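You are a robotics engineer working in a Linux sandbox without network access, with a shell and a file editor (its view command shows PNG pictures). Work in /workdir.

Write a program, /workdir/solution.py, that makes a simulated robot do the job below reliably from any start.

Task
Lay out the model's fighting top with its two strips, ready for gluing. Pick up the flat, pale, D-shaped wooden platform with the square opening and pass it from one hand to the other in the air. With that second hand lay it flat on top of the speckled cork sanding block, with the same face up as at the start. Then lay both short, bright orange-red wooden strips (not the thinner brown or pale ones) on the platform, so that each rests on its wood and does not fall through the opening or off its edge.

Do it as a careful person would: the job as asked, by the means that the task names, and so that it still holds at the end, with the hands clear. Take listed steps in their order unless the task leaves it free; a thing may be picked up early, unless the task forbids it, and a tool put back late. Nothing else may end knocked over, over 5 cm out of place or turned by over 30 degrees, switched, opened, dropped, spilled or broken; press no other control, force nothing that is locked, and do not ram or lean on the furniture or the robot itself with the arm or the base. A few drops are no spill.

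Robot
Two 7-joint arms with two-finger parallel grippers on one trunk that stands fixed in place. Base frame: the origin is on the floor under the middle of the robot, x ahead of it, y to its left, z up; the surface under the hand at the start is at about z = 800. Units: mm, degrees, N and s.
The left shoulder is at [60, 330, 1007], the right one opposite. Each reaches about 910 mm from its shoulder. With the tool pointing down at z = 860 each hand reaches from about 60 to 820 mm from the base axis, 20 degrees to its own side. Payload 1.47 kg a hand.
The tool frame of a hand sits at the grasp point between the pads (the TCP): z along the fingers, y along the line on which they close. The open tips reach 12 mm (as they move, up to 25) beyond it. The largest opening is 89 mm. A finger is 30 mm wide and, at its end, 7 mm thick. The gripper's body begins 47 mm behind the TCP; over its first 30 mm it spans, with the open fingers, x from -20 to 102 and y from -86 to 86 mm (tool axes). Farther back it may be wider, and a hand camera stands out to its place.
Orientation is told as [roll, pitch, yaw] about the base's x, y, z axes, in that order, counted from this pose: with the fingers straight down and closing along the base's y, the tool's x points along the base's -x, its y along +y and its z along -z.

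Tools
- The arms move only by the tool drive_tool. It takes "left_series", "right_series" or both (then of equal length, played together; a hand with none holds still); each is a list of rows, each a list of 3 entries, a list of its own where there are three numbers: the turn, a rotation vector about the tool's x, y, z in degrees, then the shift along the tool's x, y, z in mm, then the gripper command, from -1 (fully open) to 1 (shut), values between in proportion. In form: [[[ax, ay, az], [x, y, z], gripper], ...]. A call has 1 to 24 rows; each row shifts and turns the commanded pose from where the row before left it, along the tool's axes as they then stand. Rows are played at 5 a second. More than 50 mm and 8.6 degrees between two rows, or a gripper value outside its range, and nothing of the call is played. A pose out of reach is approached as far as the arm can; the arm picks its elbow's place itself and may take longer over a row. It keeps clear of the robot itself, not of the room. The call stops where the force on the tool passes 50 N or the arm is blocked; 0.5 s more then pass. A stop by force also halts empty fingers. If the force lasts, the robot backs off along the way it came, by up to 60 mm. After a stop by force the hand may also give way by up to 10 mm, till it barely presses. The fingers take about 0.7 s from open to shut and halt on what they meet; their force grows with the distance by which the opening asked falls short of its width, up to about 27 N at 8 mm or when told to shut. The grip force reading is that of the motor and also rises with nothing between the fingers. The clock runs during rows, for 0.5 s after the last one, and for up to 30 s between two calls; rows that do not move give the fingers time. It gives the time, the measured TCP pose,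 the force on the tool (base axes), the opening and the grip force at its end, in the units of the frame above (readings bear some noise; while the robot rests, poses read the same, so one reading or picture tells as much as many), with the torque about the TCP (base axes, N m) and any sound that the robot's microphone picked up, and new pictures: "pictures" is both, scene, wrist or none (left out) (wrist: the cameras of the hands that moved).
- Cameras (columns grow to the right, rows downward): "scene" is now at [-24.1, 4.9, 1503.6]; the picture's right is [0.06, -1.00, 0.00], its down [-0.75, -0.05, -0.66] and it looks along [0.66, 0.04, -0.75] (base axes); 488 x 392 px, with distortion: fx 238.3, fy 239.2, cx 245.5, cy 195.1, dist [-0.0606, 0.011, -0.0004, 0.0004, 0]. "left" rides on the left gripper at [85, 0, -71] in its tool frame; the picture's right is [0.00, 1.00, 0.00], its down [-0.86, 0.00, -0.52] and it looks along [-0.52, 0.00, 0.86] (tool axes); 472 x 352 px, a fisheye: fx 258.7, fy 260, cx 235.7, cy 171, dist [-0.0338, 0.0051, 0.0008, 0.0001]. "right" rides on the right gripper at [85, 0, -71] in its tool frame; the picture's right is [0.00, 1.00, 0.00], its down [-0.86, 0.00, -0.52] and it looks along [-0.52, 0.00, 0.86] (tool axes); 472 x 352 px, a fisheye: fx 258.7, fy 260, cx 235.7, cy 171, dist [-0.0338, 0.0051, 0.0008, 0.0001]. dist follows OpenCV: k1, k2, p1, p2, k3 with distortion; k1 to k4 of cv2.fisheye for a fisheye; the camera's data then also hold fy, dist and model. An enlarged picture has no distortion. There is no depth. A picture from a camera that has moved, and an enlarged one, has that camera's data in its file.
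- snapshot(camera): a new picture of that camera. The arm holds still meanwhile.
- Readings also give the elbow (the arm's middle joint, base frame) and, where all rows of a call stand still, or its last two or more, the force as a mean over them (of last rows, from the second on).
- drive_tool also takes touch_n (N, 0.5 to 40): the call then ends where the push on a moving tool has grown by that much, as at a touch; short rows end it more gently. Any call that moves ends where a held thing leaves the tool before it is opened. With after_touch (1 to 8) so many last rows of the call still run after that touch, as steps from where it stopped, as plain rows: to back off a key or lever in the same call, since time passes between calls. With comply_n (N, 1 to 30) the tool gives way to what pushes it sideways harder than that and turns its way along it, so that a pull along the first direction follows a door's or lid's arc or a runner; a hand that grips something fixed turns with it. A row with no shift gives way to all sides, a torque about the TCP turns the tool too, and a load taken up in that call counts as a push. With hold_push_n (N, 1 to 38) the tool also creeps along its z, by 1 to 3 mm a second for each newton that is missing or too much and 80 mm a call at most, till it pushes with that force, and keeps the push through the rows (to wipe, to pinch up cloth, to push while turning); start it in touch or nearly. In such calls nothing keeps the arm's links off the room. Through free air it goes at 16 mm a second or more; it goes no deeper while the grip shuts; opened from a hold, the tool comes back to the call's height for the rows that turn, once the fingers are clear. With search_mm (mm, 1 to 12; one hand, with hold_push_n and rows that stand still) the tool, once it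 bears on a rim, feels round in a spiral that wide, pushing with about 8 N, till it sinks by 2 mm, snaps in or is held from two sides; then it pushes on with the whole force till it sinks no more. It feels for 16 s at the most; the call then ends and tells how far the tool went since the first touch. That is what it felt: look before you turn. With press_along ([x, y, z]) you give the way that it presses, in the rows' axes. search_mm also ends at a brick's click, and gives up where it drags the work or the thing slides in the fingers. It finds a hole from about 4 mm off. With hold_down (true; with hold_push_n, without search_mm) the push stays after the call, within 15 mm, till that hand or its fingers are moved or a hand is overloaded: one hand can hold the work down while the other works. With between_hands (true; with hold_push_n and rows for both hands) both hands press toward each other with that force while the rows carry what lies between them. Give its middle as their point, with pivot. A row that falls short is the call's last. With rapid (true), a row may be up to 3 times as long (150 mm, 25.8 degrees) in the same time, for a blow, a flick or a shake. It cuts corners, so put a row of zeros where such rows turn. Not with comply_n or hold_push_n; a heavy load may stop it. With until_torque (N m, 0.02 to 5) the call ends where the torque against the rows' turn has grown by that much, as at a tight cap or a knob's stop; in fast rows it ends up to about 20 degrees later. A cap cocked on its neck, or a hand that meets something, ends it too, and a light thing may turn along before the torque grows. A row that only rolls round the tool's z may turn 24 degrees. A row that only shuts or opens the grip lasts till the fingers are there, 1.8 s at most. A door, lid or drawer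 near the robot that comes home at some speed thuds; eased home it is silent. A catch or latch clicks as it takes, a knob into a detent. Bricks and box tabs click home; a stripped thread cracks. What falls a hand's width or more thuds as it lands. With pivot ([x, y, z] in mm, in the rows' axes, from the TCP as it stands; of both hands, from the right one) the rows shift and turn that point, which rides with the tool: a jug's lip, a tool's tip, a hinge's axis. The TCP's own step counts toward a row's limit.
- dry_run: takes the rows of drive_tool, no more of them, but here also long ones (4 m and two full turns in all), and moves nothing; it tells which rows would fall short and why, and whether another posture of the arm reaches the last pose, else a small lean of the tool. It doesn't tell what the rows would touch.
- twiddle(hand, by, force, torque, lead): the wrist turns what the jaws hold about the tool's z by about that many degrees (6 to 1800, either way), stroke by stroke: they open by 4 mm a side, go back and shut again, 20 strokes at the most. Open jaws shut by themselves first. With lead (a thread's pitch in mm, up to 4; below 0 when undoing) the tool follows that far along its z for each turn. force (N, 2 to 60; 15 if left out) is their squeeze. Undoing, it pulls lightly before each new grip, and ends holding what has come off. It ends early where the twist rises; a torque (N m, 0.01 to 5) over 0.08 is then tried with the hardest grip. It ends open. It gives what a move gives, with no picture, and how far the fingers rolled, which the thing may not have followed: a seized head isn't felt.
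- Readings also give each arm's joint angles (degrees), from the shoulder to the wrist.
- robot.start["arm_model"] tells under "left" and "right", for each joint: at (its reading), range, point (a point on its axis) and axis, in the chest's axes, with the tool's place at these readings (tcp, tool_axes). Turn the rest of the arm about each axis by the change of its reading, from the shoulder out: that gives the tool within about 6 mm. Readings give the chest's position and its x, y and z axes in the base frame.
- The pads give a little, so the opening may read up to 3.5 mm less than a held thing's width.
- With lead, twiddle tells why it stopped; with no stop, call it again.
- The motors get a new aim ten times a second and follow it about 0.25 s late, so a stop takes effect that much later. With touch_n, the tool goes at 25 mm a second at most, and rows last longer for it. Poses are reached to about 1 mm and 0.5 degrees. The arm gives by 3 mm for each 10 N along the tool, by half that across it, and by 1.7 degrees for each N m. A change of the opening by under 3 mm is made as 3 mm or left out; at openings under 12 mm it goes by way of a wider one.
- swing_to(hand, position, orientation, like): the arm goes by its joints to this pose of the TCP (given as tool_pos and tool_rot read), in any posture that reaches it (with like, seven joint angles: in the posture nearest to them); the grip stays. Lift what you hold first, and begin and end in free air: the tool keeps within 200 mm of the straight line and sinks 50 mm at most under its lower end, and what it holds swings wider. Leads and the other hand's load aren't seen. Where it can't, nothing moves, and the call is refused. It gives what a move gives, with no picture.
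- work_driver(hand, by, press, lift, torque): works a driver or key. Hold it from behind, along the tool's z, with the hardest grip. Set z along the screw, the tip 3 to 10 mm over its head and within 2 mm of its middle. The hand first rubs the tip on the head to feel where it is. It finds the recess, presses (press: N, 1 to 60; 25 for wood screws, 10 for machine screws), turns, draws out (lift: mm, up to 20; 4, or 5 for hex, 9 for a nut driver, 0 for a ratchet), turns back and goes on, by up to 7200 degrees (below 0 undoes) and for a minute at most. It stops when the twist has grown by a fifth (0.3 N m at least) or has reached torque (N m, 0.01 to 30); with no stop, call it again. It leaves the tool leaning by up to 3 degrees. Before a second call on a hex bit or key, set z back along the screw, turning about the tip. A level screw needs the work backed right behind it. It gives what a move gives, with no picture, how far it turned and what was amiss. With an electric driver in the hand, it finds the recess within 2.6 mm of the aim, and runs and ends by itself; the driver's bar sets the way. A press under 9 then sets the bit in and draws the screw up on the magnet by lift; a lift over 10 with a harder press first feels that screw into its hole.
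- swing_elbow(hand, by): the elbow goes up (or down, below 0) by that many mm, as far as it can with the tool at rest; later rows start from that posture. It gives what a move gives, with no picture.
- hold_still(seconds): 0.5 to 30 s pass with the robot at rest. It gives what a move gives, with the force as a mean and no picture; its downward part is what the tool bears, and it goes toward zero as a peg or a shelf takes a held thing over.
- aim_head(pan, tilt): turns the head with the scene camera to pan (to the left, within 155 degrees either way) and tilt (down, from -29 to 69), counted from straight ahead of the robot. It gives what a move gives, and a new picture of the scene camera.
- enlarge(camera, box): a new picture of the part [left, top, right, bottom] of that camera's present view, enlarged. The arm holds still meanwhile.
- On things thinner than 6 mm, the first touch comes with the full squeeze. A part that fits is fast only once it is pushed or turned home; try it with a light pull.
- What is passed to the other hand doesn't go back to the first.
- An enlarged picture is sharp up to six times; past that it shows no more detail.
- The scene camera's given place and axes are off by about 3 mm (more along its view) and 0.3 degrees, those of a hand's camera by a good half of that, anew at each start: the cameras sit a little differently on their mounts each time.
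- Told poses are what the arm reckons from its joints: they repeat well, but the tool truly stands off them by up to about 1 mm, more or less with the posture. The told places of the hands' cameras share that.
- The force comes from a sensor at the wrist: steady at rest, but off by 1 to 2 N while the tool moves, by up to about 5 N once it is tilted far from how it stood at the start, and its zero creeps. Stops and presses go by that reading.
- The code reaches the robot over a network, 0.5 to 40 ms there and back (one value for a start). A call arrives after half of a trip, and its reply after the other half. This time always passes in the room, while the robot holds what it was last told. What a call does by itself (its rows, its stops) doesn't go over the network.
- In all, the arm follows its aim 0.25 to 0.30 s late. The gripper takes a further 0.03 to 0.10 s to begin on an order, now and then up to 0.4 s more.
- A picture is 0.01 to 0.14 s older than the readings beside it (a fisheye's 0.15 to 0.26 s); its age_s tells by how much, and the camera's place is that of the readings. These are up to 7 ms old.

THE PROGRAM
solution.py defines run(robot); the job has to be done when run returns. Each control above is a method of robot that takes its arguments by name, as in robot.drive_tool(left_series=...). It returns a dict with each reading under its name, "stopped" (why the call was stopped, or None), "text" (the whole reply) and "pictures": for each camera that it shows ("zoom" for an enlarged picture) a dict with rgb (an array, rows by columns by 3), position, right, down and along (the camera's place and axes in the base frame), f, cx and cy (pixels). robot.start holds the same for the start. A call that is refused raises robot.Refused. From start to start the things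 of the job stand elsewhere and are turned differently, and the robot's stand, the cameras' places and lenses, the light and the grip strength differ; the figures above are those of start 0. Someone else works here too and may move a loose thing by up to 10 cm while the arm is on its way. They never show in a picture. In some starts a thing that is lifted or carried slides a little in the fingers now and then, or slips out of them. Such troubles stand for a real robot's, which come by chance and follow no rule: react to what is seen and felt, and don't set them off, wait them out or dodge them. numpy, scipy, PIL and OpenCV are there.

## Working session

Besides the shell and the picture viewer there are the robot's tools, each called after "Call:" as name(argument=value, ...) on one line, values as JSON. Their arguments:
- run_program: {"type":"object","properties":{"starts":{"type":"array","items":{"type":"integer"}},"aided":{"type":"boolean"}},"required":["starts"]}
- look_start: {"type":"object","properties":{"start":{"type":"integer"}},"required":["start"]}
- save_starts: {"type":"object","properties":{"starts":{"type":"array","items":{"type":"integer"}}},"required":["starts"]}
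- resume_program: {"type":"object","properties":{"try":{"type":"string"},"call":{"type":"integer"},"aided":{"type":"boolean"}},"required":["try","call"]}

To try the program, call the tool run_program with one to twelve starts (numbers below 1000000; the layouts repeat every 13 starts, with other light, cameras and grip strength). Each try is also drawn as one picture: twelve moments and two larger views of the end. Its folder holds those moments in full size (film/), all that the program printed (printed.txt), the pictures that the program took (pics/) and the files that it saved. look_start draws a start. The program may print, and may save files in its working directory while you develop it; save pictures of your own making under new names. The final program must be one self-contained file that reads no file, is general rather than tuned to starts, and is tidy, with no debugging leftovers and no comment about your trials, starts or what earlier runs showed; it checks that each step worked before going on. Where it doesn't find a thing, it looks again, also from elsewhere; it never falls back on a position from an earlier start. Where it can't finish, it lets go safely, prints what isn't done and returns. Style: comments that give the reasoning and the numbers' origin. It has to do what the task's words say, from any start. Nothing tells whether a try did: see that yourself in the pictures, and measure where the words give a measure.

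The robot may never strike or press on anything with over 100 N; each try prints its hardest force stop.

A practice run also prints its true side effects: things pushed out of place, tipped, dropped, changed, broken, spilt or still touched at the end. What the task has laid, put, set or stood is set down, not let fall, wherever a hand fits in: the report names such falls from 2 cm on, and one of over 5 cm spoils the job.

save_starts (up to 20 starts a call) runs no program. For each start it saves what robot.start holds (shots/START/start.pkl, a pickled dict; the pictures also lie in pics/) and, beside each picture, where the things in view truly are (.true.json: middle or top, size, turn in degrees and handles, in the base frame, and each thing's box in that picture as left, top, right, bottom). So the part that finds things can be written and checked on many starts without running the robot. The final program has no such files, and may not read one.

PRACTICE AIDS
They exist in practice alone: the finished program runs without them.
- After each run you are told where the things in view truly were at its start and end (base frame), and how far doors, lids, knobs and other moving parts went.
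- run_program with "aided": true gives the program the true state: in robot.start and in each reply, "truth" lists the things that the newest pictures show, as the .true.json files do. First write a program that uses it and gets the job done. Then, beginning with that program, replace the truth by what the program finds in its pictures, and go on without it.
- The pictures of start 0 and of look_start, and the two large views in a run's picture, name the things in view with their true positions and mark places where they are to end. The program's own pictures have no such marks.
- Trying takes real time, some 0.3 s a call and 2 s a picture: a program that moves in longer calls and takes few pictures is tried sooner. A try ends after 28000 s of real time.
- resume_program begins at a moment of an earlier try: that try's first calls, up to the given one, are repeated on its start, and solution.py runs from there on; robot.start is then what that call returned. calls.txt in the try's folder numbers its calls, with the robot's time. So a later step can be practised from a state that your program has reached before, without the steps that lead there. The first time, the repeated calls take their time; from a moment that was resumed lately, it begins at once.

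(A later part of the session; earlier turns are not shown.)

Call:
run_program(starts=[64,77,90,87,78,79], aided=true)

```text
start 64: the program ran to its end; ended at 333 s after 205 calls; force stops 0; side effects: none; picture: runs/034_start64/film.png
truly, at the start (base frame, mm): fighting top middle [389.0, 573.0, 805.0], turned -135.0 degrees; sanding block middle [374.0, 408.0, 815.0], turned -120.0 degrees; notched trestletree middle [716.0, 500.0, 805.0], turned -105.0 degrees; notched trestletree middle [246.0, 368.0, 802.0], turned -34.0 degrees; walnut batten middle [462.0, 586.0, 804.0], turned -84.0 degrees; pin vice middle [339.0, 680.0, 810.0], turned 23.0 degrees; nail file middle [412.0, 694.0, 805.0], turned 33.0 degrees; empty zip bag middle [541.0, 585.0, 804.0], its own corners [[472.0, 622.0, 804.0], [530.0, 501.0, 804.0], [613.0, 540.0, 804.0], [556.0, 662.0, 804.0]], 100% lying open; glue tube middle [348.0, 710.0, 807.0], turned -96.0 degrees; glue tube cap middle [329.0, 712.0, 810.0], turned -96.0 degrees; black bottle cap middle [398.0, 717.0, 807.0], turned -45.0 degrees; paper scrap middle [386.0, 738.0, 804.0], its own corners [[360.0, 729.0, 803.0], [397.0, 698.0, 803.0], [421.0, 758.0, 804.0], [385.0, 767.0, 806.0]], 100% lying open; lime strip middle [370.0, 769.0, 804.0], turned -164.0 degrees; narrow lime strip middle [395.0, 770.0, 804.0], turned -164.0 degrees; marker cap middle [303.0, 765.0, 807.0], turned -159.0 degrees; steel rule middle [311.0, 765.0, 803.0], turned -164.0 degrees
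truly, at the end (base frame, mm): fighting top middle [375.0, 409.0, 832.0], turned 62.0 degrees; sanding block middle [374.0, 408.0, 815.0], turned -120.0 degrees; notched trestletree middle [399.0, 398.0, 835.0], turned -118.0 degrees; notched trestletree middle [357.0, 422.0, 835.0], turned -117.0 degrees
truly, parts that move: drill switch turns from -12 (shut) to 12 (open) degrees: -12 at the start, -12 to -12 on the way, -12 at the end; drill chuck turns from 0 (shut) to 360 (open) degrees: 0 at the start, 0 to 0 on the way, 0 at the end; drill quill slides from 0 (shut) to 30 (open) mm: -0 at the start, -0 to -0 on the way, -0 at the end; drill feed lever turns from 0 (shut) to 60 (open) degrees: -0 at the start, -0 to -0 on the way, -0 at the end; serving bobbin slides from 0 (shut) to 130 (open) mm: 0 at the start, 0 to 0 on the way, 0 at the end
Trying again: the strip isn't where it was.
Done: the platform lies on the block with both strips on it.

start 77: the program ran to its end; ended at 321 s after 199 calls; force stops 0; side effects: none; picture: runs/034_start77/film.png
truly, at the start (base frame, mm): fighting top middle [389.0, 573.0, 805.0], turned -135.0 degrees; sanding block middle [374.0, 408.0, 815.0], turned -120.0 degrees; notched trestletree middle [716.0, 500.0, 805.0], turned -105.0 degrees; notched trestletree middle [246.0, 368.0, 802.0], turned -34.0 degrees; walnut batten middle [462.0, 586.0, 804.0], turned -84.0 degrees; pin vice middle [339.0, 680.0, 810.0], turned 23.0 degrees; glue tube cap middle [329.0, 712.0, 810.0], turned -96.0 degrees; glue tube middle [348.0, 710.0, 807.0], turned -96.0 degrees; nail file middle [412.0, 694.0, 805.0], turned 33.0 degrees; empty zip bag middle [541.0, 585.0, 804.0], its own corners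 [[472.0, 622.0, 804.0], [530.0, 501.0, 804.0], [613.0, 540.0, 804.0], [556.0, 662.0, 804.0]], 100% lying open; black bottle cap middle [398.0, 717.0, 807.0], turned -45.0 degrees; paper scrap middle [386.0, 738.0, 804.0], its own corners [[360.0, 729.0, 803.0], [397.0, 698.0, 803.0], [421.0, 758.0, 804.0], [385.0, 767.0, 806.0]], 100% lying open; marker cap middle [303.0, 765.0, 807.0], turned -159.0 degrees; steel rule middle [311.0, 765.0, 803.0], turned -164.0 degrees; lime strip middle [370.0, 769.0, 804.0], turned -164.0 degrees; narrow lime strip middle [395.0, 770.0, 804.0], turned -164.0 degrees
truly, at the end (base frame, mm): fighting top middle [374.0, 408.0, 832.0], turned 60.0 degrees; sanding block middle [374.0, 408.0, 815.0], turned -120.0 degrees; notched trestletree middle [356.0, 420.0, 835.0], turned -121.0 degrees; notched trestletree middle [395.0, 399.0, 835.0], turned -120.0 degrees
truly, parts that move: drill switch turns from -12 (shut) to 12 (open) degrees: -12 at the start, -12 to -12 on the way, -12 at the end; drill chuck turns from 0 (shut) to 360 (open) degrees: 0 at the start, 0 to 0 on the way, 0 at the end; drill quill slides from 0 (shut) to 30 (open) mm: -0 at the start, -0 to -0 on the way, -0 at the end; drill feed lever turns from 0 (shut) to 60 (open) degrees: -0 at the start, -0 to -0 on the way, -0 at the end; serving bobbin slides from 0 (shut) to 130 (open) mm: 0 at the start, 0 to 0 on the way, 0 at the end
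Trying again: the left hand didn't arrive (out of reach).
Done: the platform lies on the block with both strips on it.

start 90: the program ran to its end; ended at 319 s after 197 calls; force stops 0; side effects: none; picture: runs/034_start90/film.png
truly, at the start (base frame, mm): fighting top middle [389.0, 573.0, 805.0], turned -135.0 degrees; sanding block middle [374.0, 408.0, 815.0], turned -120.0 degrees; notched trestletree middle [716.0, 500.0, 805.0], turned -105.0 degrees; notched trestletree middle [246.0, 368.0, 802.0], turned -34.0 degrees; marker cap middle [303.0, 765.0, 807.0], turned -159.0 degrees; glue tube cap middle [329.0, 712.0, 810.0], turned -96.0 degrees; steel rule middle [311.0, 765.0, 803.0], turned -164.0 degrees; pin vice middle [339.0, 680.0, 810.0], turned 23.0 degrees; glue tube middle [348.0, 710.0, 807.0], turned -96.0 degrees; flat marker middle [355.0, 785.0, 807.0], turned -159.0 degrees; lime strip middle [370.0, 769.0, 804.0], turned -164.0 degrees; paper scrap middle [386.0, 738.0, 804.0], its own corners [[360.0, 729.0, 803.0], [397.0, 698.0, 803.0], [421.0, 758.0, 804.0], [385.0, 767.0, 806.0]], 100% lying open; black bottle cap middle [398.0, 717.0, 807.0], turned -45.0 degrees; narrow lime strip middle [395.0, 770.0, 804.0], turned -164.0 degrees; nail file middle [412.0, 694.0, 805.0], turned 33.0 degrees; thread hank middle [396.0, 831.0, 804.0], turned -45.0 degrees
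truly, at the end (base frame, mm): fighting top middle [372.0, 409.0, 832.0], turned 61.0 degrees; sanding block middle [374.0, 408.0, 815.0], turned -120.0 degrees; notched trestletree middle [353.0, 421.0, 835.0], turned -119.0 degrees; notched trestletree middle [390.0, 399.0, 835.0], turned -120.0 degrees
truly, parts that move: drill switch turns from -12 (shut) to 12 (open) degrees: -12 at the start, -12 to -12 on the way, -12 at the end; drill chuck turns from 0 (shut) to 360 (open) degrees: 0 at the start, 0 to 0 on the way, 0 at the end; drill quill slides from 0 (shut) to 30 (open) mm: -0 at the start, -0 to -0 on the way, -0 at the end; drill feed lever turns from 0 (shut) to 60 (open) degrees: -0 at the start, -0 to -0 on the way, -0 at the end; serving bobbin slides from 0 (shut) to 130 (open) mm: 0 at the start, 0 to 0 on the way, 0 at the end
Trying again: the left hand didn't arrive (out of reach).
Done: the platform lies on the block with both strips on it.

start 87: the program ran to its end; ended at 265 s after 169 calls; force stops 0; side effects: none; picture: runs/034_start87/film.png
truly, at the start (base frame, mm): fighting top middle [483.0, 621.0, 805.0], turned -41.0 degrees; sanding block middle [374.0, 303.0, 815.0], turned 90.0 degrees; notched trestletree middle [786.0, 495.0, 805.0], turned -158.0 degrees; notched trestletree middle [123.0, 467.0, 802.0], turned 171.0 degrees; pin vice middle [375.0, 645.0, 810.0], turned 23.0 degrees; walnut batten middle [497.0, 550.0, 804.0], turned -84.0 degrees; glue tube cap middle [365.0, 677.0, 810.0], turned -96.0 degrees; glue tube middle [384.0, 675.0, 807.0], turned -96.0 degrees; nail file middle [447.0, 658.0, 805.0], turned 33.0 degrees; black bottle cap middle [434.0, 682.0, 807.0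], turned -45.0 degrees; paper scrap middle [422.0, 703.0, 804.0], its own corners [[396.0, 693.0, 803.0], [432.0, 662.0, 803.0], [457.0, 722.0, 804.0], [421.0, 731.0, 806.0]], 100% lying open; empty zip bag middle [577.0, 549.0, 804.0], its own corners [[508.0, 587.0, 804.0], [565.0, 465.0, 804.0], [649.0, 505.0, 804.0], [592.0, 626.0, 804.0]], 100% lying open; marker cap middle [339.0, 730.0, 807.0], turned -159.0 degrees; steel rule middle [347.0, 729.0, 803.0], turned -164.0 degrees; lime strip middle [406.0, 734.0, 804.0], turned -164.0 degrees; narrow lime strip middle [430.0, 735.0, 804.0], turned -164.0 degrees
truly, at the end (base frame, mm): fighting top middle [374.0, 303.0, 832.0], turned -91.0 degrees; sanding block middle [374.0, 303.0, 815.0], turned 90.0 degrees; notched trestletree middle [398.0, 301.0, 835.0], turned 89.0 degrees; notched trestletree middle [352.0, 303.0, 835.0], turned 90.0 degrees
truly, parts that move: drill switch turns from -12 (shut) to 12 (open) degrees: -12 at the start, -12 to -12 on the way, -12 at the end; drill quill slides from 0 (shut) to 30 (open) mm: -0 at the start, -0 to -0 on the way, -0 at the end; drill chuck turns from 0 (shut) to 360 (open) degrees: 0 at the start, 0 to 0 on the way, 0 at the end; vice knob turns from 0 (shut) to 2160 (open) degrees: 0 at the start, 0 to 0 on the way, 0 at the end; vice jaw slides from 0 (shut) to 18 (open) mm: 0 at the start, 0 to 0 on the way, 0 at the end; sanding disc turns from 0 (shut) to 360 (open) degrees: 0 at the start, 0 to 0 on the way, 0 at the end; sander switch turns from -12 (shut) to 12 (open) degrees: -12 at the start, -12 to -12 on the way, -12 at the end
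Done: the platform lies on the block with both strips on it.

start 78: the program ran to its end; ended at 291 s after 192 calls; force stops 0; side effects: none; picture: runs/034_start78/film.png
truly, at the start (base frame, mm): fighting top middle [822.0, 140.0, 805.0], turned 86.0 degrees; sanding block middle [507.0, 55.0, 815.0], turned 39.0 degrees; notched trestletree middle [732.0, -151.0, 805.0], turned -131.0 degrees; notched trestletree middle [413.0, 328.0, 802.0], turned 162.0 degrees; pin vice middle [721.0, 241.0, 810.0], turned -22.0 degrees; glue tube middle [748.0, 256.0, 807.0], turned -141.0 degrees
truly, at the end (base frame, mm): fighting top middle [506.0, 54.0, 832.0], turned -140.0 degrees; sanding block middle [507.0, 55.0, 815.0], turned 39.0 degrees; notched trestletree middle [522.0, 34.0, 835.0], turned -140.0 degrees; notched trestletree middle [492.0, 70.0, 835.0], turned -140.0 degrees
truly, parts that move: drill switch turns from -12 (shut) to 12 (open) degrees: -12 at the start, -12 to -12 on the way, -12 at the end; drill quill slides from 0 (shut) to 30 (open) mm: -0 at the start, -0 to -0 on the way, -0 at the end; drill feed lever turns from 0 (shut) to 60 (open) degrees: -0 at the start, -0 to -0 on the way, -0 at the end; vice knob turns from 0 (shut) to 2160 (open) degrees: 0 at the start, 0 to 0 on the way, 0 at the end; vice jaw slides from 0 (shut) to 18 (open) mm: 0 at the start, 0 to 0 on the way, 0 at the end
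Trying again: the left hand missed the strip.
Trying again: the strip isn't where it was.
Done: the platform lies on the block with both strips on it.

start 79: the program ran to its end; ended at 241 s after 152 calls; force stops 0; side effects: none; picture: runs/034_start79/film.png
truly, at the start (base frame, mm): fighting top middle [731.0, 97.0, 805.0], turned -86.0 degrees; sanding block middle [432.0, 45.0, 815.0], turned 147.0 degrees; notched trestletree middle [782.0, -160.0, 805.0], turned 97.0 degrees; notched trestletree middle [550.0, -52.0, 802.0], turned -150.0 degrees; pin vice middle [671.0, 191.0, 810.0], turned -22.0 degrees; glue tube middle [698.0, 206.0, 807.0], turned -141.0 degrees; marker cap middle [705.0, 276.0, 807.0], turned 156.0 degrees; steel rule middle [711.0, 270.0, 803.0], turned 151.0 degrees; nail file middle [732.0, 149.0, 805.0], turned -12.0 degrees; walnut batten middle [691.0, 37.0, 804.0], turned -129.0 degrees; black bottle cap middle [739.0, 175.0, 807.0], turned -90.0 degrees; paper scrap middle [745.0, 198.0, 804.0], its own corners [[720.0, 210.0, 803.0], [724.0, 163.0, 803.0], [784.0, 188.0, 804.0], [765.0, 219.0, 806.0]], 100% lying open; lime strip middle [756.0, 232.0, 804.0], turned 151.0 degrees; cotton rag middle [690.0, -398.0, 801.0], its own corners [[614.0, -344.0, 801.0], [615.0, -346.0, 803.0], [765.0, -348.0, 802.0], [764.0, -347.0, 801.0]], 52% lying open; empty zip bag middle [746.0, -20.0, 804.0], its own corners [[724.0, 56.0, 804.0], [679.0, -71.0, 804.0], [766.0, -102.0, 804.0], [811.0, 24.0, 804.0]], 100% lying open; flat marker middle [757.0, 253.0, 807.0], turned 156.0 degrees
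truly, at the end (base frame, mm): fighting top middle [431.0, 47.0, 832.0], turned 148.0 degrees; sanding block middle [432.0, 45.0, 815.0], turned 147.0 degrees; notched trestletree middle [440.0, 67.0, 835.0], turned -33.0 degrees; notched trestletree middle [414.0, 29.0, 835.0], turned 148.0 degrees
truly, parts that move: sanding disc turns from 0 (shut) to 360 (open) degrees: 0 at the start, 0 to 0 on the way, 0 at the end; drill switch turns from -12 (shut) to 12 (open) degrees: -12 at the start, -12 to -12 on the way, -12 at the end; drill quill slides from 0 (shut) to 30 (open) mm: -0 at the start, -0 to -0 on the way, -0 at the end; drill chuck turns from 0 (shut) to 360 (open) degrees: 0 at the start, 0 to 0 on the way, 0 at the end; drill feed lever turns from 0 (shut) to 60 (open) degrees: -0 at the start, -0 to -0 on the way, -0 at the end
Done: the platform lies on the block with both strips on it.
```

```bash
cd /workdir; grep -B14 "missed the strip" runs/034_start78/debug.txt | grep -v blob | cut -c1-200; for s in 77 90; do grep -B9 -A8 "didn't arrive" runs/034_start$s/debug.txt | cut -c1-180; echo; done
```

```text
106 enlarge {'camera': 'left', 'box': [145, 96, 324, 258]}
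   SIGHT left strip 65 [413.8 326.4 804.5] 162.1 s1.00 err [ 0.8 -1.6  1. ] 0.1 tilt 0
107 t168 l 5 p [418.3 324.6 857.9] r [  0.  10. 162.] q [-17 -17  18 156  16  31 -31] ez 1301 w 20.0 F [0.3 0.1 0.2] 
   TRUE before lower [('notc', array([413., 328., 802.]), 162.0)]
>> lower Stance(point=array([418.6, 324.9, 829. ]), yaw=342.06155754315466, lean=10)
108 t170 l 7 p [418.3 324.7 835.7] r [ -0.  10. 162.] q [-17 -13  19 157  16  26 -30] ez 1303 w 20.0 F [0.2 0.1 0.3] 
109 t172 l 11 p [418.9 325.4 827.4] r [  0.  10. 162.] q [-17 -12  18 158  16  24 -31] ez 1304 w 20.0 F [0.2 0.2 0.3] TOUCH
110 t173 l 2 p [418.8 325.4 827.4] r [  0.  10. 162.] q [-17 -12  18 158  16  24 -31] ez 1304 w 20.0 F [0.3 0.2 0.1] 
<< lower -1.6114052784351998
   TRUE after lower [('notc', array([436., 391., 802.]), 149.0)]
111 t174 l 3 p [419.  325.5 827.4] r [  0.  10. 162.] q [-17 -12  18 158  16  24 -31] ez 1304 w 20.0 F [0.2 0.4 2.4] 
>> take left ('carry', 180, 10) ('strip', array([413.8, 326.4, 804.5]), 162.1)
112 t176 l 1 p [418.4 325.2 826.5] r [ -0.  10. 162.] q [-17 -11  18 158  16  23 -30] ez 1304 w 0.0 F [0.9 1.2 1.8] 
113 t177 l 1 p [418.5 325.2 827.5] r [ -0.  10. 162.] q [-17 -12  19 158  16  24 -30] ez 1303 w 19.6 F [0.4 1.4 2.6] 
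PRINT Trying again: the left hand missed the strip.
103 enlarge {'camera': 'left', 'box': [136, 122, 335, 306]}
   HOLD after [ 0.4  0.  36.6] 57.8 err [ 0.1 -1.2  0.2] 0.1 tilt 1
104 t173 l 3 p [416.9 312.6 893.7] r [ -0.  58. 105.] q [-165  -41  125  130 -103  -94   11] ez 1204 w 73.9 F [-0.1  0.9 -0.3] 
105 t174 r 4 p [438.5 232.9 906.4] r [  0.  60. -75.] q [-12  76  77 102 -34  22 -51] ez 1063 w 84.7 F [-0.1 -0.3  0.3] 
106 t177 r 10 p [428.7 265.2 886.8] r [  0.  60. -75.] q [ -6  78  74  98 -35  19 -51] ez 1054 w 84.7 F [-0.2 -0.1  0.3] 
107 t179 r 1 p [429.2 265.  886.8] r [  0.  60. -75.] q [ -6  77  74  98 -35  19 -51] ez 1055 w 73.3 F [1.6 0.  1. ] 
108 t180 l 1 p [416.8 312.4 894.3] r [ -0.  58. 105.] q [-165  -42  125  130 -103  -95   11] ez 1203 w 88.9 F [ 0.   0.7 -0.2] 
109 t181 l 7 p [404.4 357.5 924.6] r [  0.  58. 105.] q [-175  -36  127  126 -112  -94   15] ez 1223 w 88.9 F [ 0.2  1.3 -0.4] 
110 t182 l 3 p [403.4 359.7 926.5] r [  0.  58. 105.] q [-175  -36  127  126 -113  -95   15] ez 1225 w 88.9 F [ 0.6  0.9 -0.1] 
PRINT Trying again: the left hand didn't arrive (out of reach).
>> back_off
111 t183 l 5 p [358.3 355.3 989.8] r [  0.  58. 105.] q [-170  -19  120  131 -123  -92   23] ez 1273 w 88.9 F [ 0.1  1.1 -0.1] 
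112 t188 SWING left p [ -97.   697.5 1089.9] q [-108  -31   -3  132   -2   59    2] ez 1284 None
>> lay_platform
>> size_up_block
>> approach 
114 t190 r 10 p [312.8 268.7 895.1] r [   0.   60. -120.] q [ 56  32  21 123  29 -40 -26] ez 1228 w 73.3 F [-0.2 -0.1  0.3] 
115 t197 r 7 p [364.4 391.6 884.4] r [   0.   60. -120.] q [ 72  51   4  85  43 -22 -36] ez 1150 w 73.3 F [-0.3  0.   0.1] 

103 enlarge {'camera': 'left', 'box': [137, 122, 335, 306]}
   HOLD after [ 0.1  0.  36.3] 58.3 err [-0.6  0.6 -0.2] 0.0 tilt 1
104 t172 l 3 p [421.  307.8 893.5] r [ -0.  58. 105.] q [-165  -42  126  130 -102  -95   12] ez 1203 w 74.1 F [ 0.   0.1 -0.5] 
105 t173 r 4 p [442.5 228.3 906.2] r [  0.  60. -75.] q [ -5  55  65 104  21  19 -90] ez 1156 w 84.8 F [0.3 0.3 0. ] 
106 t176 r 10 p [432.9 260.1 886.8] r [  0.  60. -75.] q [  0  58  62 100  20  17 -90] ez 1139 w 84.8 F [0.4 0.1 0.3] 
107 t177 r 1 p [434.2 260.5 888. ] r [ -0.  60. -75.] q [  1  58  62  99  20  17 -89] ez 1140 w 73.6 F [ 2.4 -0.4  1.9] 
108 t178 l 1 p [420.4 307.9 893.5] r [ -0.  58. 105.] q [-165  -42  125  130 -102  -94   12] ez 1204 w 88.9 F [-0.3 -0.1 -0.3] 
109 t179 l 7 p [407.1 357.6 927.3] r [ -0.  58. 105.] q [-175  -36  128  125 -112  -94   16] ez 1225 w 88.9 F [ 0.  -0.2 -0.2] 
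110 t180 l 3 p [405.5 359.  928. ] r [ -0.  58. 105.] q [-175  -35  127  125 -112  -94   15] ez 1226 w 88.9 F [ 0.2 -0.5 -0.4] 
PRINT Trying again: the left hand didn't arrive (out of reach).
>> back_off
111 t181 l 5 p [358.6 355.1 990.6] r [  0.  58. 105.] q [-170  -19  120  131 -123  -92   23] ez 1275 w 88.9 F [-0.2 -0.1 -0.5] 
112 t188 SWING left p [-123.5  685.2 1090.5] q [-114  -31   -2  131   -1   59    1] ez 1285 None
>> lay_platform
>> size_up_block
>> approach 
114 t191 r 10 p [311.1 270.5 895. ] r [   0.   60. -120.] q [ 25  58  68 116  41 -58 -70] ez 1144 w 73.6 F [ 0.4  0.2 -0.2] 
115 t198 r 7 p [363.  392.4 885.1] r [   0.   60. -120.] q [ 60  55  25  78  57 -28 -65] ez 1136 w 73.6 F [ 0.2  0.2 -0.2] 
```

```bash
cd /workdir; ls; ls dev dev/src; cat dev/build.sh; wc -l dev/src/*.py
```

```text
__pycache__
dev
pics
runs
shots
solution.py
start0
dev:
build.sh
ed.py
gj.sh
gr.sh
kin.py
lib0.py
m1.png
mont.py
off.py
pic.py
pr.sh
show.sh
src
src_v1
src_v2
src_v3
stats.py
takes.py
takes2.py

dev/src:
a_base.py
b_arm.py
c_eyes.py
c_truth.py
c_vision.py
d_job.py
x_exp.py
z_debug.py
z_drop.py
z_ghost.py
z_rake.py
cd /workdir/dev/src; cat a_base.py b_arm.py c_vision.py c_eyes.py d_job.py $1 > /workdir/solution.py; python3 -m py_compile /workdir/solution.py && wc -l /workdir/solution.py
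  139 dev/src/a_base.py
  269 dev/src/b_arm.py
  206 dev/src/c_eyes.py
   62 dev/src/c_truth.py
  236 dev/src/c_vision.py
  497 dev/src/d_job.py
   20 dev/src/x_exp.py
   79 dev/src/z_debug.py
   18 dev/src/z_drop.py
   57 dev/src/z_ghost.py
    7 dev/src/z_rake.py
 1590 total
```

```bash
cd /workdir; cat dev/src/a_base.py dev/src/b_arm.py
```

```text
"""Lay out a model's fighting top on the cork block, with its two strips on it.

The head finds the platform, the block and the strips. A hand's camera measures each again
right before it is touched, since the head is less exact and someone may have moved it.
One hand takes the platform by its side edges, leaning far over so that one end stays free;
the other hand takes that end in the air and lays the platform on the block. The strips go
on the two solid bands beside the opening. Heights are always felt, as the parts are no
thicker than the cameras' error. After every step the program works out anew what is due,
so a thing that was moved or lost is sought and fetched again.

Units are mm, degrees and N, in the robot's base frame. The robot's figures come from its
data sheet and arm model; those of the things are measured on them or in their pictures.
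"""
import itertools
import math
from contextlib import suppress
from dataclasses import dataclass, replace

import cv2
import numpy as np
from scipy.spatial.transform import Rotation

UP = np.array([0.0, 0.0, 1.0])
BENCH = 800.0  # Data sheet. The cutting mat on it is 3 mm higher.
WIDE_OPEN = 89.0  # Data sheet.
THIN = 3.0  # Thickness of the strips, and of the platform at its rim.

# Measured sizes along a thing's own axes u, v and up. The platform's u runs from its round
# front to its straight back.
SIZE = {"platform": (56.6, 73.7, THIN), "block": (110.0, 62.0, 30.0), "strip": (54.0, 5.0, THIN)}
COUNT = {"platform": 1, "block": 1, "strip": 2}
PERIOD = {"platform": 360, "block": 180, "strip": 180}  # The turn after which it looks the same.


class Trouble(Exception):
    """A step didn't work; looking again and repeating it may."""


class Unfinished(Exception):
    """The job can't be finished."""


# ---------------------------------------------------------------------------- geometry

def sin(degrees):
    return math.sin(math.radians(degrees))


def cos(degrees):
    return math.cos(math.radians(degrees))


def wrap(degrees, period=360.0):
    return (degrees + period / 2) % period - period / 2


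def heading(degrees):
    return np.array([cos(degrees), sin(degrees), 0.0])


def bearing(vector):
    return math.degrees(math.atan2(vector[1], vector[0]))


def apart(a, b):
    """Distance as seen from above."""
    return math.hypot(a[0] - b[0], a[1] - b[1])


def at_height(point, z):
    return np.array([point[0], point[1], z])


def turn_between(axes, other):
    """The rotation vector, in `axes`, that turns them into `other`."""
    return Rotation.from_matrix(axes.T @ other).as_rotvec(degrees=True)


def corners(xs, ys, zs):
    return np.array(list(itertools.product(xs, ys, zs)), float)


@dataclass(frozen=True, eq=False)
class Thing:
    """Something lying flat: the middle of its top face and the heading of its u axis."""
    kind: str
    point: np.ndarray
    yaw: float
    score: float = 0.0  # How well a picture matched it, up to 1.

    @property
    def axes(self):
        return np.column_stack([heading(self.yaw), heading(self.yaw + 90), UP])

    def local(self, point):
        return (point - self.point) @ self.axes

    def margin(self, point):
        """How far a point lies inside the thing's bounding rectangle, seen from above."""
        return (np.array(SIZE[self.kind][:2]) / 2 - abs(self.local(point)[..., :2])).min(axis=-1)

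    def hull(self, slack):
        """Corner points that enclose the thing."""
        u, v = np.array(SIZE[self.kind][:2]) / 2 + slack
        outline = corners((-u, u), (-v, v), (0,))
        if self.kind == "platform":  # Its round front, as three facets a side.
            outline = np.vstack([corners((u, -8), (-v, v), (0,)), corners((8 - u,), (4 - v, v - 4), (0,)),
                                 corners((-u,), (-18, 18), (0,))])
        top = self.point + outline @ self.axes.T
        return np.vstack([top + UP, top - UP * SIZE[self.kind][2]])


@dataclass(frozen=True, eq=False)
class Stance:
    """A tool pose whose fingers close level. They lean by `lean` from straight down toward
    the heading `yaw`, with the hand's camera on the upper side. A loaded hand keeps its
    lean, so what it holds stays flat and the same face up."""
    point: np.ndarray
    yaw: float
    lean: float

    @property
    def axes(self):
        x = cos(self.lean) * heading(self.yaw) + sin(self.lean) * UP
        z = sin(self.lean) * heading(self.yaw) - cos(self.lean) * UP
        return np.column_stack([x, np.cross(z, x), z])

    def shifted(self, shift):
        return replace(self, point=self.point + shift)

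    def behind(self, by):
        return self.shifted(-by * self.axes[:, 2])


def toe(opening):
    """The lowest corner of the leaning, 30 mm wide fingers, in tool axes. They swing on
    links: an arc of 55 mm gives the data sheet's tips, 12 mm beyond the TCP when open and
    25 mm at the most."""
    return np.array([-15.0, 0.0, math.sqrt(55 ** 2 - (opening / 2 - 9) ** 2) - 29.7])


# ---------------------------------------------------------------------------- moving

class Rig:
    """The robot, with its latest readings."""

    def __init__(self, robot):
        self.robot = robot
        self.now = dict(robot.start)

    def call(self, name, **arguments):
        try:
            reply = getattr(self.robot, name)(**arguments)
        except self.robot.Refused as refusal:
            raise Trouble(f"{name} was refused: {refusal}") from refusal
        self.now.update(reply)
        return reply


class Arm:
    """One arm: where it can go, how it gets there and what it holds."""

    TRAVEL = BENCH + 95  # Keeps the fingertips some 30 mm over the block and what lies on it.
    STEP, TURN = 42.0, 7.5  # A row may have 50 mm and 8.6 degrees.
    ASIDE = 70.0  # Parked this far round, an arm is out of the head's view and the other's way.

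    def __init__(self, rig, side):
        self.rig, self.side = rig, side
        self.outward = 1 if side == "left" else -1
        self.shoulder = np.array(rig.now["chest position"]) + [60, 330 * self.outward, 0]  # Data sheet.
        self.facing = rig.now["head pan, tilt"][0]  # The head starts out looking at the work.
        self.asked = WIDE_OPEN  # The opening that the fingers are told.
        self.hold = None  # The Grip on what it holds.
        self.failed = []  # Stances that didn't work out.

    def read(self, name):
        return np.array(self.rig.now[f"{self.side}_{name}"], float)

    def pose(self):
        turned = Rotation.from_euler("xyz", self.read("tool_rot"), degrees=True)
        return self.read("tool_pos"), turned.as_matrix() @ np.diag([-1.0, 1.0, -1.0])

    def stance(self):
        """The present pose. Its yaw is counted from the line out of the shoulder, so that
        turning from one yaw to another never winds the wrist through its stop."""
        point, axes = self.pose()
        radial = bearing(point - self.shoulder)
        yaw = radial + wrap(bearing(axes[:, 1]) + 90 - radial)
        return Stance(point, yaw, math.degrees(math.atan2(axes[2, 0], -axes[2, 2])))

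    def load(self):
        """Where the held thing is, going by the grip."""
        stance = self.stance()
        return Thing(self.hold.kind, stance.point + stance.axes @ self.hold.offset,
                     stance.yaw - self.hold.turn)

    def parts(self):
        """Corner points of what hides things from the hand's own camera: the data sheet's
        fingers and body with a few mm to spare, and the knuckles as that camera shows them."""
        (point, axes), opening = self.pose(), float(self.read("width"))
        pad = corners((-17, 17), (-1, 11), (-70, 2))
        knuckle = np.vstack([corners((-10, 10), (0, 16), (-36,)), corners((-10, 10), (0, 32), (-62,))])
        fingers = [(part + [0, opening / 2, toe(opening)[2]]) * [1, side, 1]
                   for part in (pad, knuckle) for side in (1, -1)]
        return [point + part @ axes.T for part in fingers + [corners((-20, 40), (-86, 86), (-47,))]]

    def twist(self, stance):
        """How far the hand is turned from pointing straight away from its shoulder."""
        return wrap(stance.yaw - bearing(stance.point - self.shoulder))

    def stretch(self, stance):
        """From shoulder to wrist. In the arm model the wrist lies 247 mm behind the TCP and
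        76 mm off its axis, on whichever side the last joint turns it."""
        x, y, z = stance.axes.T @ (self.shoulder - stance.point)
        return math.hypot(math.hypot(x, y) - 76, z + 247)

    def strain(self, stance):
        """A cost for ranking stances: under 1 is easy, about 5 is near a joint's limit.
        Upper arm and forearm measure 649 mm together; beyond 560 the elbow is within 60
        degrees of straight, under 235 within 40 of folded. Stances like one that has failed
        count as near a limit too, so that a repeat goes another way."""
        stretch = self.stretch(stance)
        if stretch > 644:
            return math.inf
        doubt = sum(4 + 4 * (abs(stance.lean - old.lean) < 5) for old in self.failed
                    if apart(stance.point, old.point) < 70 and abs(wrap(stance.yaw - old.yaw)) < 20)
        return ((max(0, stretch - 560) / 40) ** 2 + (max(0, 235 - stretch) / 40) ** 2
                + (max(0, abs(self.twist(stance)) - 60) / 30) ** 2 + stretch / 1000 + doubt)

    def around(self, direction, radius, z):
        return at_height(self.shoulder + radius * heading(direction), z)

    def within(self, stance, least, most):
        """The stance, moved toward or away from the shoulder to lie between two radii."""
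        radius = np.clip(apart(stance.point, self.shoulder), least, most)
        point = self.around(bearing(stance.point - self.shoulder), radius, stance.point[2])
        return replace(stance, point=point)

    def poses(self, stances, step, turn):
        """Straight lines from here through the stances, cut into steps."""
        here, poses = self.stance(), []
        for there in stances:
            yaw = bearing(there.point - self.shoulder) + self.twist(there)
            count = math.ceil(max(np.linalg.norm(there.point - here.point) / step,
                                  math.hypot(yaw - here.yaw, there.lean - here.lean) / turn, 1))
            for part in np.arange(1, count + 1) / count:
                poses.append(Stance(here.point + part * (there.point - here.point),
                                    here.yaw + part * (yaw - here.yaw),
                                    here.lean + part * (there.lean - here.lean)))
            here = poses[-1]
        return poses

    def rows(self, poses):
        (point, axes), rows = self.pose(), []
        for pose in poses:
            rows.append([turn_between(axes, pose.axes).tolist(),
                         (axes.T @ (pose.point - point)).tolist(), self.command()])
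            point, axes = pose.point, pose.axes
        return rows

    def command(self):
        return 1 - 2 * self.asked / WIDE_OPEN

    def play(self, rows, rest=2, **options):
        """Returns why the rows were stopped, if they were. Two rows of rest outlast the
        arm's lag of 0.3 s and the age of a hand's picture."""
        rows = rows + [[[0, 0, 0], [0, 0, 0], self.command()]] * rest
        return self.rig.call("drive_tool", **{f"{self.side}_series": rows}, **options)["stopped"]

    def can(self, stances):
        """Whether the arm can go through the stances from where it is."""
        # With the wrist closer than 200 mm to the shoulder, the elbow would whip round.
        closest = min(map(self.stretch, self.poses(stances, self.STEP, self.TURN)))
        if closest < min(200, *map(self.stretch, (self.stance(), *stances))) - 10:
            return False
        for coarser in (1, 1.5, 2, 3, 4, 6):  # A dry run takes only 24 rows, but long ones.
            poses = self.poses(stances, self.STEP * coarser, self.TURN * coarser)
            if len(poses) <= 24:
                reply = self.rig.call("dry_run", **{f"{self.side}_series": self.rows(poses)})
                return "every row is in reach" in reply["text"]
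        return False

    def follow(self, stances, step=STEP, again=True, **options):
        """Drive through the stances, and check that the hand arrives and keeps its load."""
        poses = self.poses(stances, step, self.TURN)
        for first in range(0, len(poses), 22):  # 24 rows a call, with those of rest.
            part = poses[first:first + 22]
            stopped = self.play(self.rows(part), **options)
            if stopped and "left the tool" in stopped and not self.hold:
                return self.follow(stances, step, **options)  # That was let go on purpose.
            self.check_hold()
            # Rows are relative, so the half degree by which a pose is missed adds 1 % of the way.
            point, axes = self.pose()
            arrived = (np.linalg.norm(point - part[-1].point) < 4 + 0.01 * step * len(part)
                       and np.linalg.norm(turn_between(axes, part[-1].axes)) < 1)
            if not (arrived or stopped) and again:  # A fast joint may just be lagging.
                return self.follow(poses[first + len(part) - 1:], step, again=False, **options)
            if stopped or not arrived:
                self.failed.append(stances[-1])
                raise Trouble(f"the {self.side} hand didn't arrive ({stopped or 'out of reach'})")

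    def check_hold(self):
        """Grips ask for about 5 mm less than the thing's width; only empty fingers get there."""
        if self.hold and self.read("width") < self.asked + 1.5:
            kind, self.hold = self.hold.kind, None
            raise Trouble(f"the {kind} left the {self.side} hand")

    def routes(self, goal):
        """Ways to the goal at travel height, the most direct first."""
        here = self.stance()
        if apart(here.point, goal.point) < 20 and abs(wrap(goal.yaw - here.yaw)) < 15:
            yield [goal]
        start, end = (replace(s, point=at_height(s.point, max(s.point[2], self.TRAVEL)))
                      for s in (here, goal))
        # Tall machines stand behind the work, so the last quarter of the reach is entered
        # only straight from the shoulder, with all turning done.
        tail = [self.within(end, 0, 650), end, goal]
        if not self.hold and apart(here.point, self.shoulder) < 450 < apart(goal.point, self.shoulder):
            # In the arm model the upper arm stands upright with the hand about 550 mm out. It
            # tips on through there only if the hand goes straight away from the shoulder;
            # otherwise the first joint spins round toward its stop.
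            first, last = (bearing(s.point - self.shoulder) for s in (here, goal))
            arc = [Stance(self.around(way, 400, start.point[2]), way, 20) for way in ((first + last) / 2, last)]
            yield [start, *arc, Stance(self.around(last, 580, BENCH + 150), last, 20), *tail]
        yield [start, *tail]
        # The wrist turns most freely at half the arm's reach, and leaning puts it further back.
        middle = (start.point + end.point) / 2
        radius = np.clip(apart(middle, self.shoulder), 380, 460) + 150 * sin(goal.lean)
        easy = self.around(bearing(middle - self.shoulder), radius, middle[2])
        yield [start, replace(start, point=easy), replace(end, point=easy), *tail]
        # Round the shoulder instead of under it.
        wide = [self.within(s, 330 + 100 * sin(s.lean), 650) for s in (start, end)]
        yaw = bearing(easy - self.shoulder) + (self.twist(start) + self.twist(end)) / 2
        yield [start, wide[0], Stance(easy, yaw, (start.lean + end.lean) / 2), wide[1], *tail]
        if not self.hold:  # Upright and higher up, the last joint alone does the turning.
            easy = at_height(easy, max(easy[2], BENCH + 200))
            yield [start, Stance(easy, start.yaw, 0), Stance(easy, end.yaw, 0), *tail]

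    def route(self, goal, *then):
        """A way to the goal from which the arm can go on through `then`, or None."""
        for route in self.routes(goal):
            if self.can(route + list(then)):
                return route
        self.failed.append(goal)
        return None

    def travel(self, route):
        """The route's last stretch goes slowly and ends at a touch. 15 N is three times the
        worst error of the force reading."""
        if route is None:
            raise Trouble(f"the {self.side} hand finds no way")
        self.follow(route[:-2])
        self.follow(route[-2:], touch_n=15)

    def set_jaws(self, opening):
        if opening != self.asked:
            self.asked = opening
            self.play([], rest=1)  # Such a row lasts till the fingers are there.

    def swing(self, goal):
        """Go by the joints, which also undoes an awkward posture."""
        here = self.stance()
        if here.point[2] < BENCH + 170:  # A swing may sink by 50 mm and stray: first up and back.
            radius = np.clip(apart(here.point, self.shoulder) - 60, 300, 640)
            clear = self.around(bearing(here.point - self.shoulder), radius, BENCH + 190)
            with suppress(Trouble):
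                self.follow([here.shifted(UP * max(40, self.TRAVEL - here.point[2])),
                             replace(here, point=clear)])
            if self.pose()[0][2] < self.TRAVEL - 15:
                raise Trouble(f"the {self.side} hand doesn't get clear of the bench")
        # The elbow up, the arm in one upright plane and the wrist in the middle of its range.
        radial = bearing(goal.point - self.shoulder)
        like = [-self.outward * radial, -45, 0, 135, 0, 65, self.outward * self.twist(goal)]
        angles = Rotation.from_matrix(goal.axes @ np.diag([-1, 1, -1])).as_euler("xyz", degrees=True)
        stopped = self.rig.call("swing_to", hand=self.side, position=goal.point.tolist(),
                                orientation=angles.tolist(), like=like)["stopped"]
        if stopped:
            raise Trouble(f"the {self.side} hand didn't arrive ({stopped})")

    def park(self, direction=ASIDE):
        """To an easy posture at about the height where the hands start, which is free air."""
        direction = self.facing + self.outward * direction
        goal = Stance(self.around(direction, 400, BENCH + 290), direction, 20)
        if np.linalg.norm(self.pose()[0] - goal.point) > 10:
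            try:
                self.swing(goal)
            except Trouble:
                self.travel(self.route(goal))

    def lower(self, goal, margin=6.0):
        """Down toward `goal` till something bears. Returns how far above `goal` that was.
        `margin` covers the mat's 3 mm and the errors of camera and arm. Within it the hand
        creeps at 6 mm/s, so the 0.25 s that a stop takes cost 1.5 mm, or 5 N."""
        self.play(self.rows(self.poses([goal.shifted(UP * margin)], 5, self.TURN)), touch_n=5)
        height = margin
        for _ in range(4):
            poses = self.poses([goal.shifted(-UP * margin)], 1.2, self.TURN)
            stopped = self.play(self.rows(poses[:24]), rest=0, touch_n=2)
            self.play([])
            self.check_hold()
            before, height = height, self.pose()[0][2] - goal.point[2]
            # The force reading is off by up to 2 N in motion: an early touch has to repeat.
            if height < 1.5 or (stopped and abs(before - height) < 0.5):
                break
        return height

    def rise(self, by):
        self.follow([self.stance().shifted(UP * by)], step=20)
```

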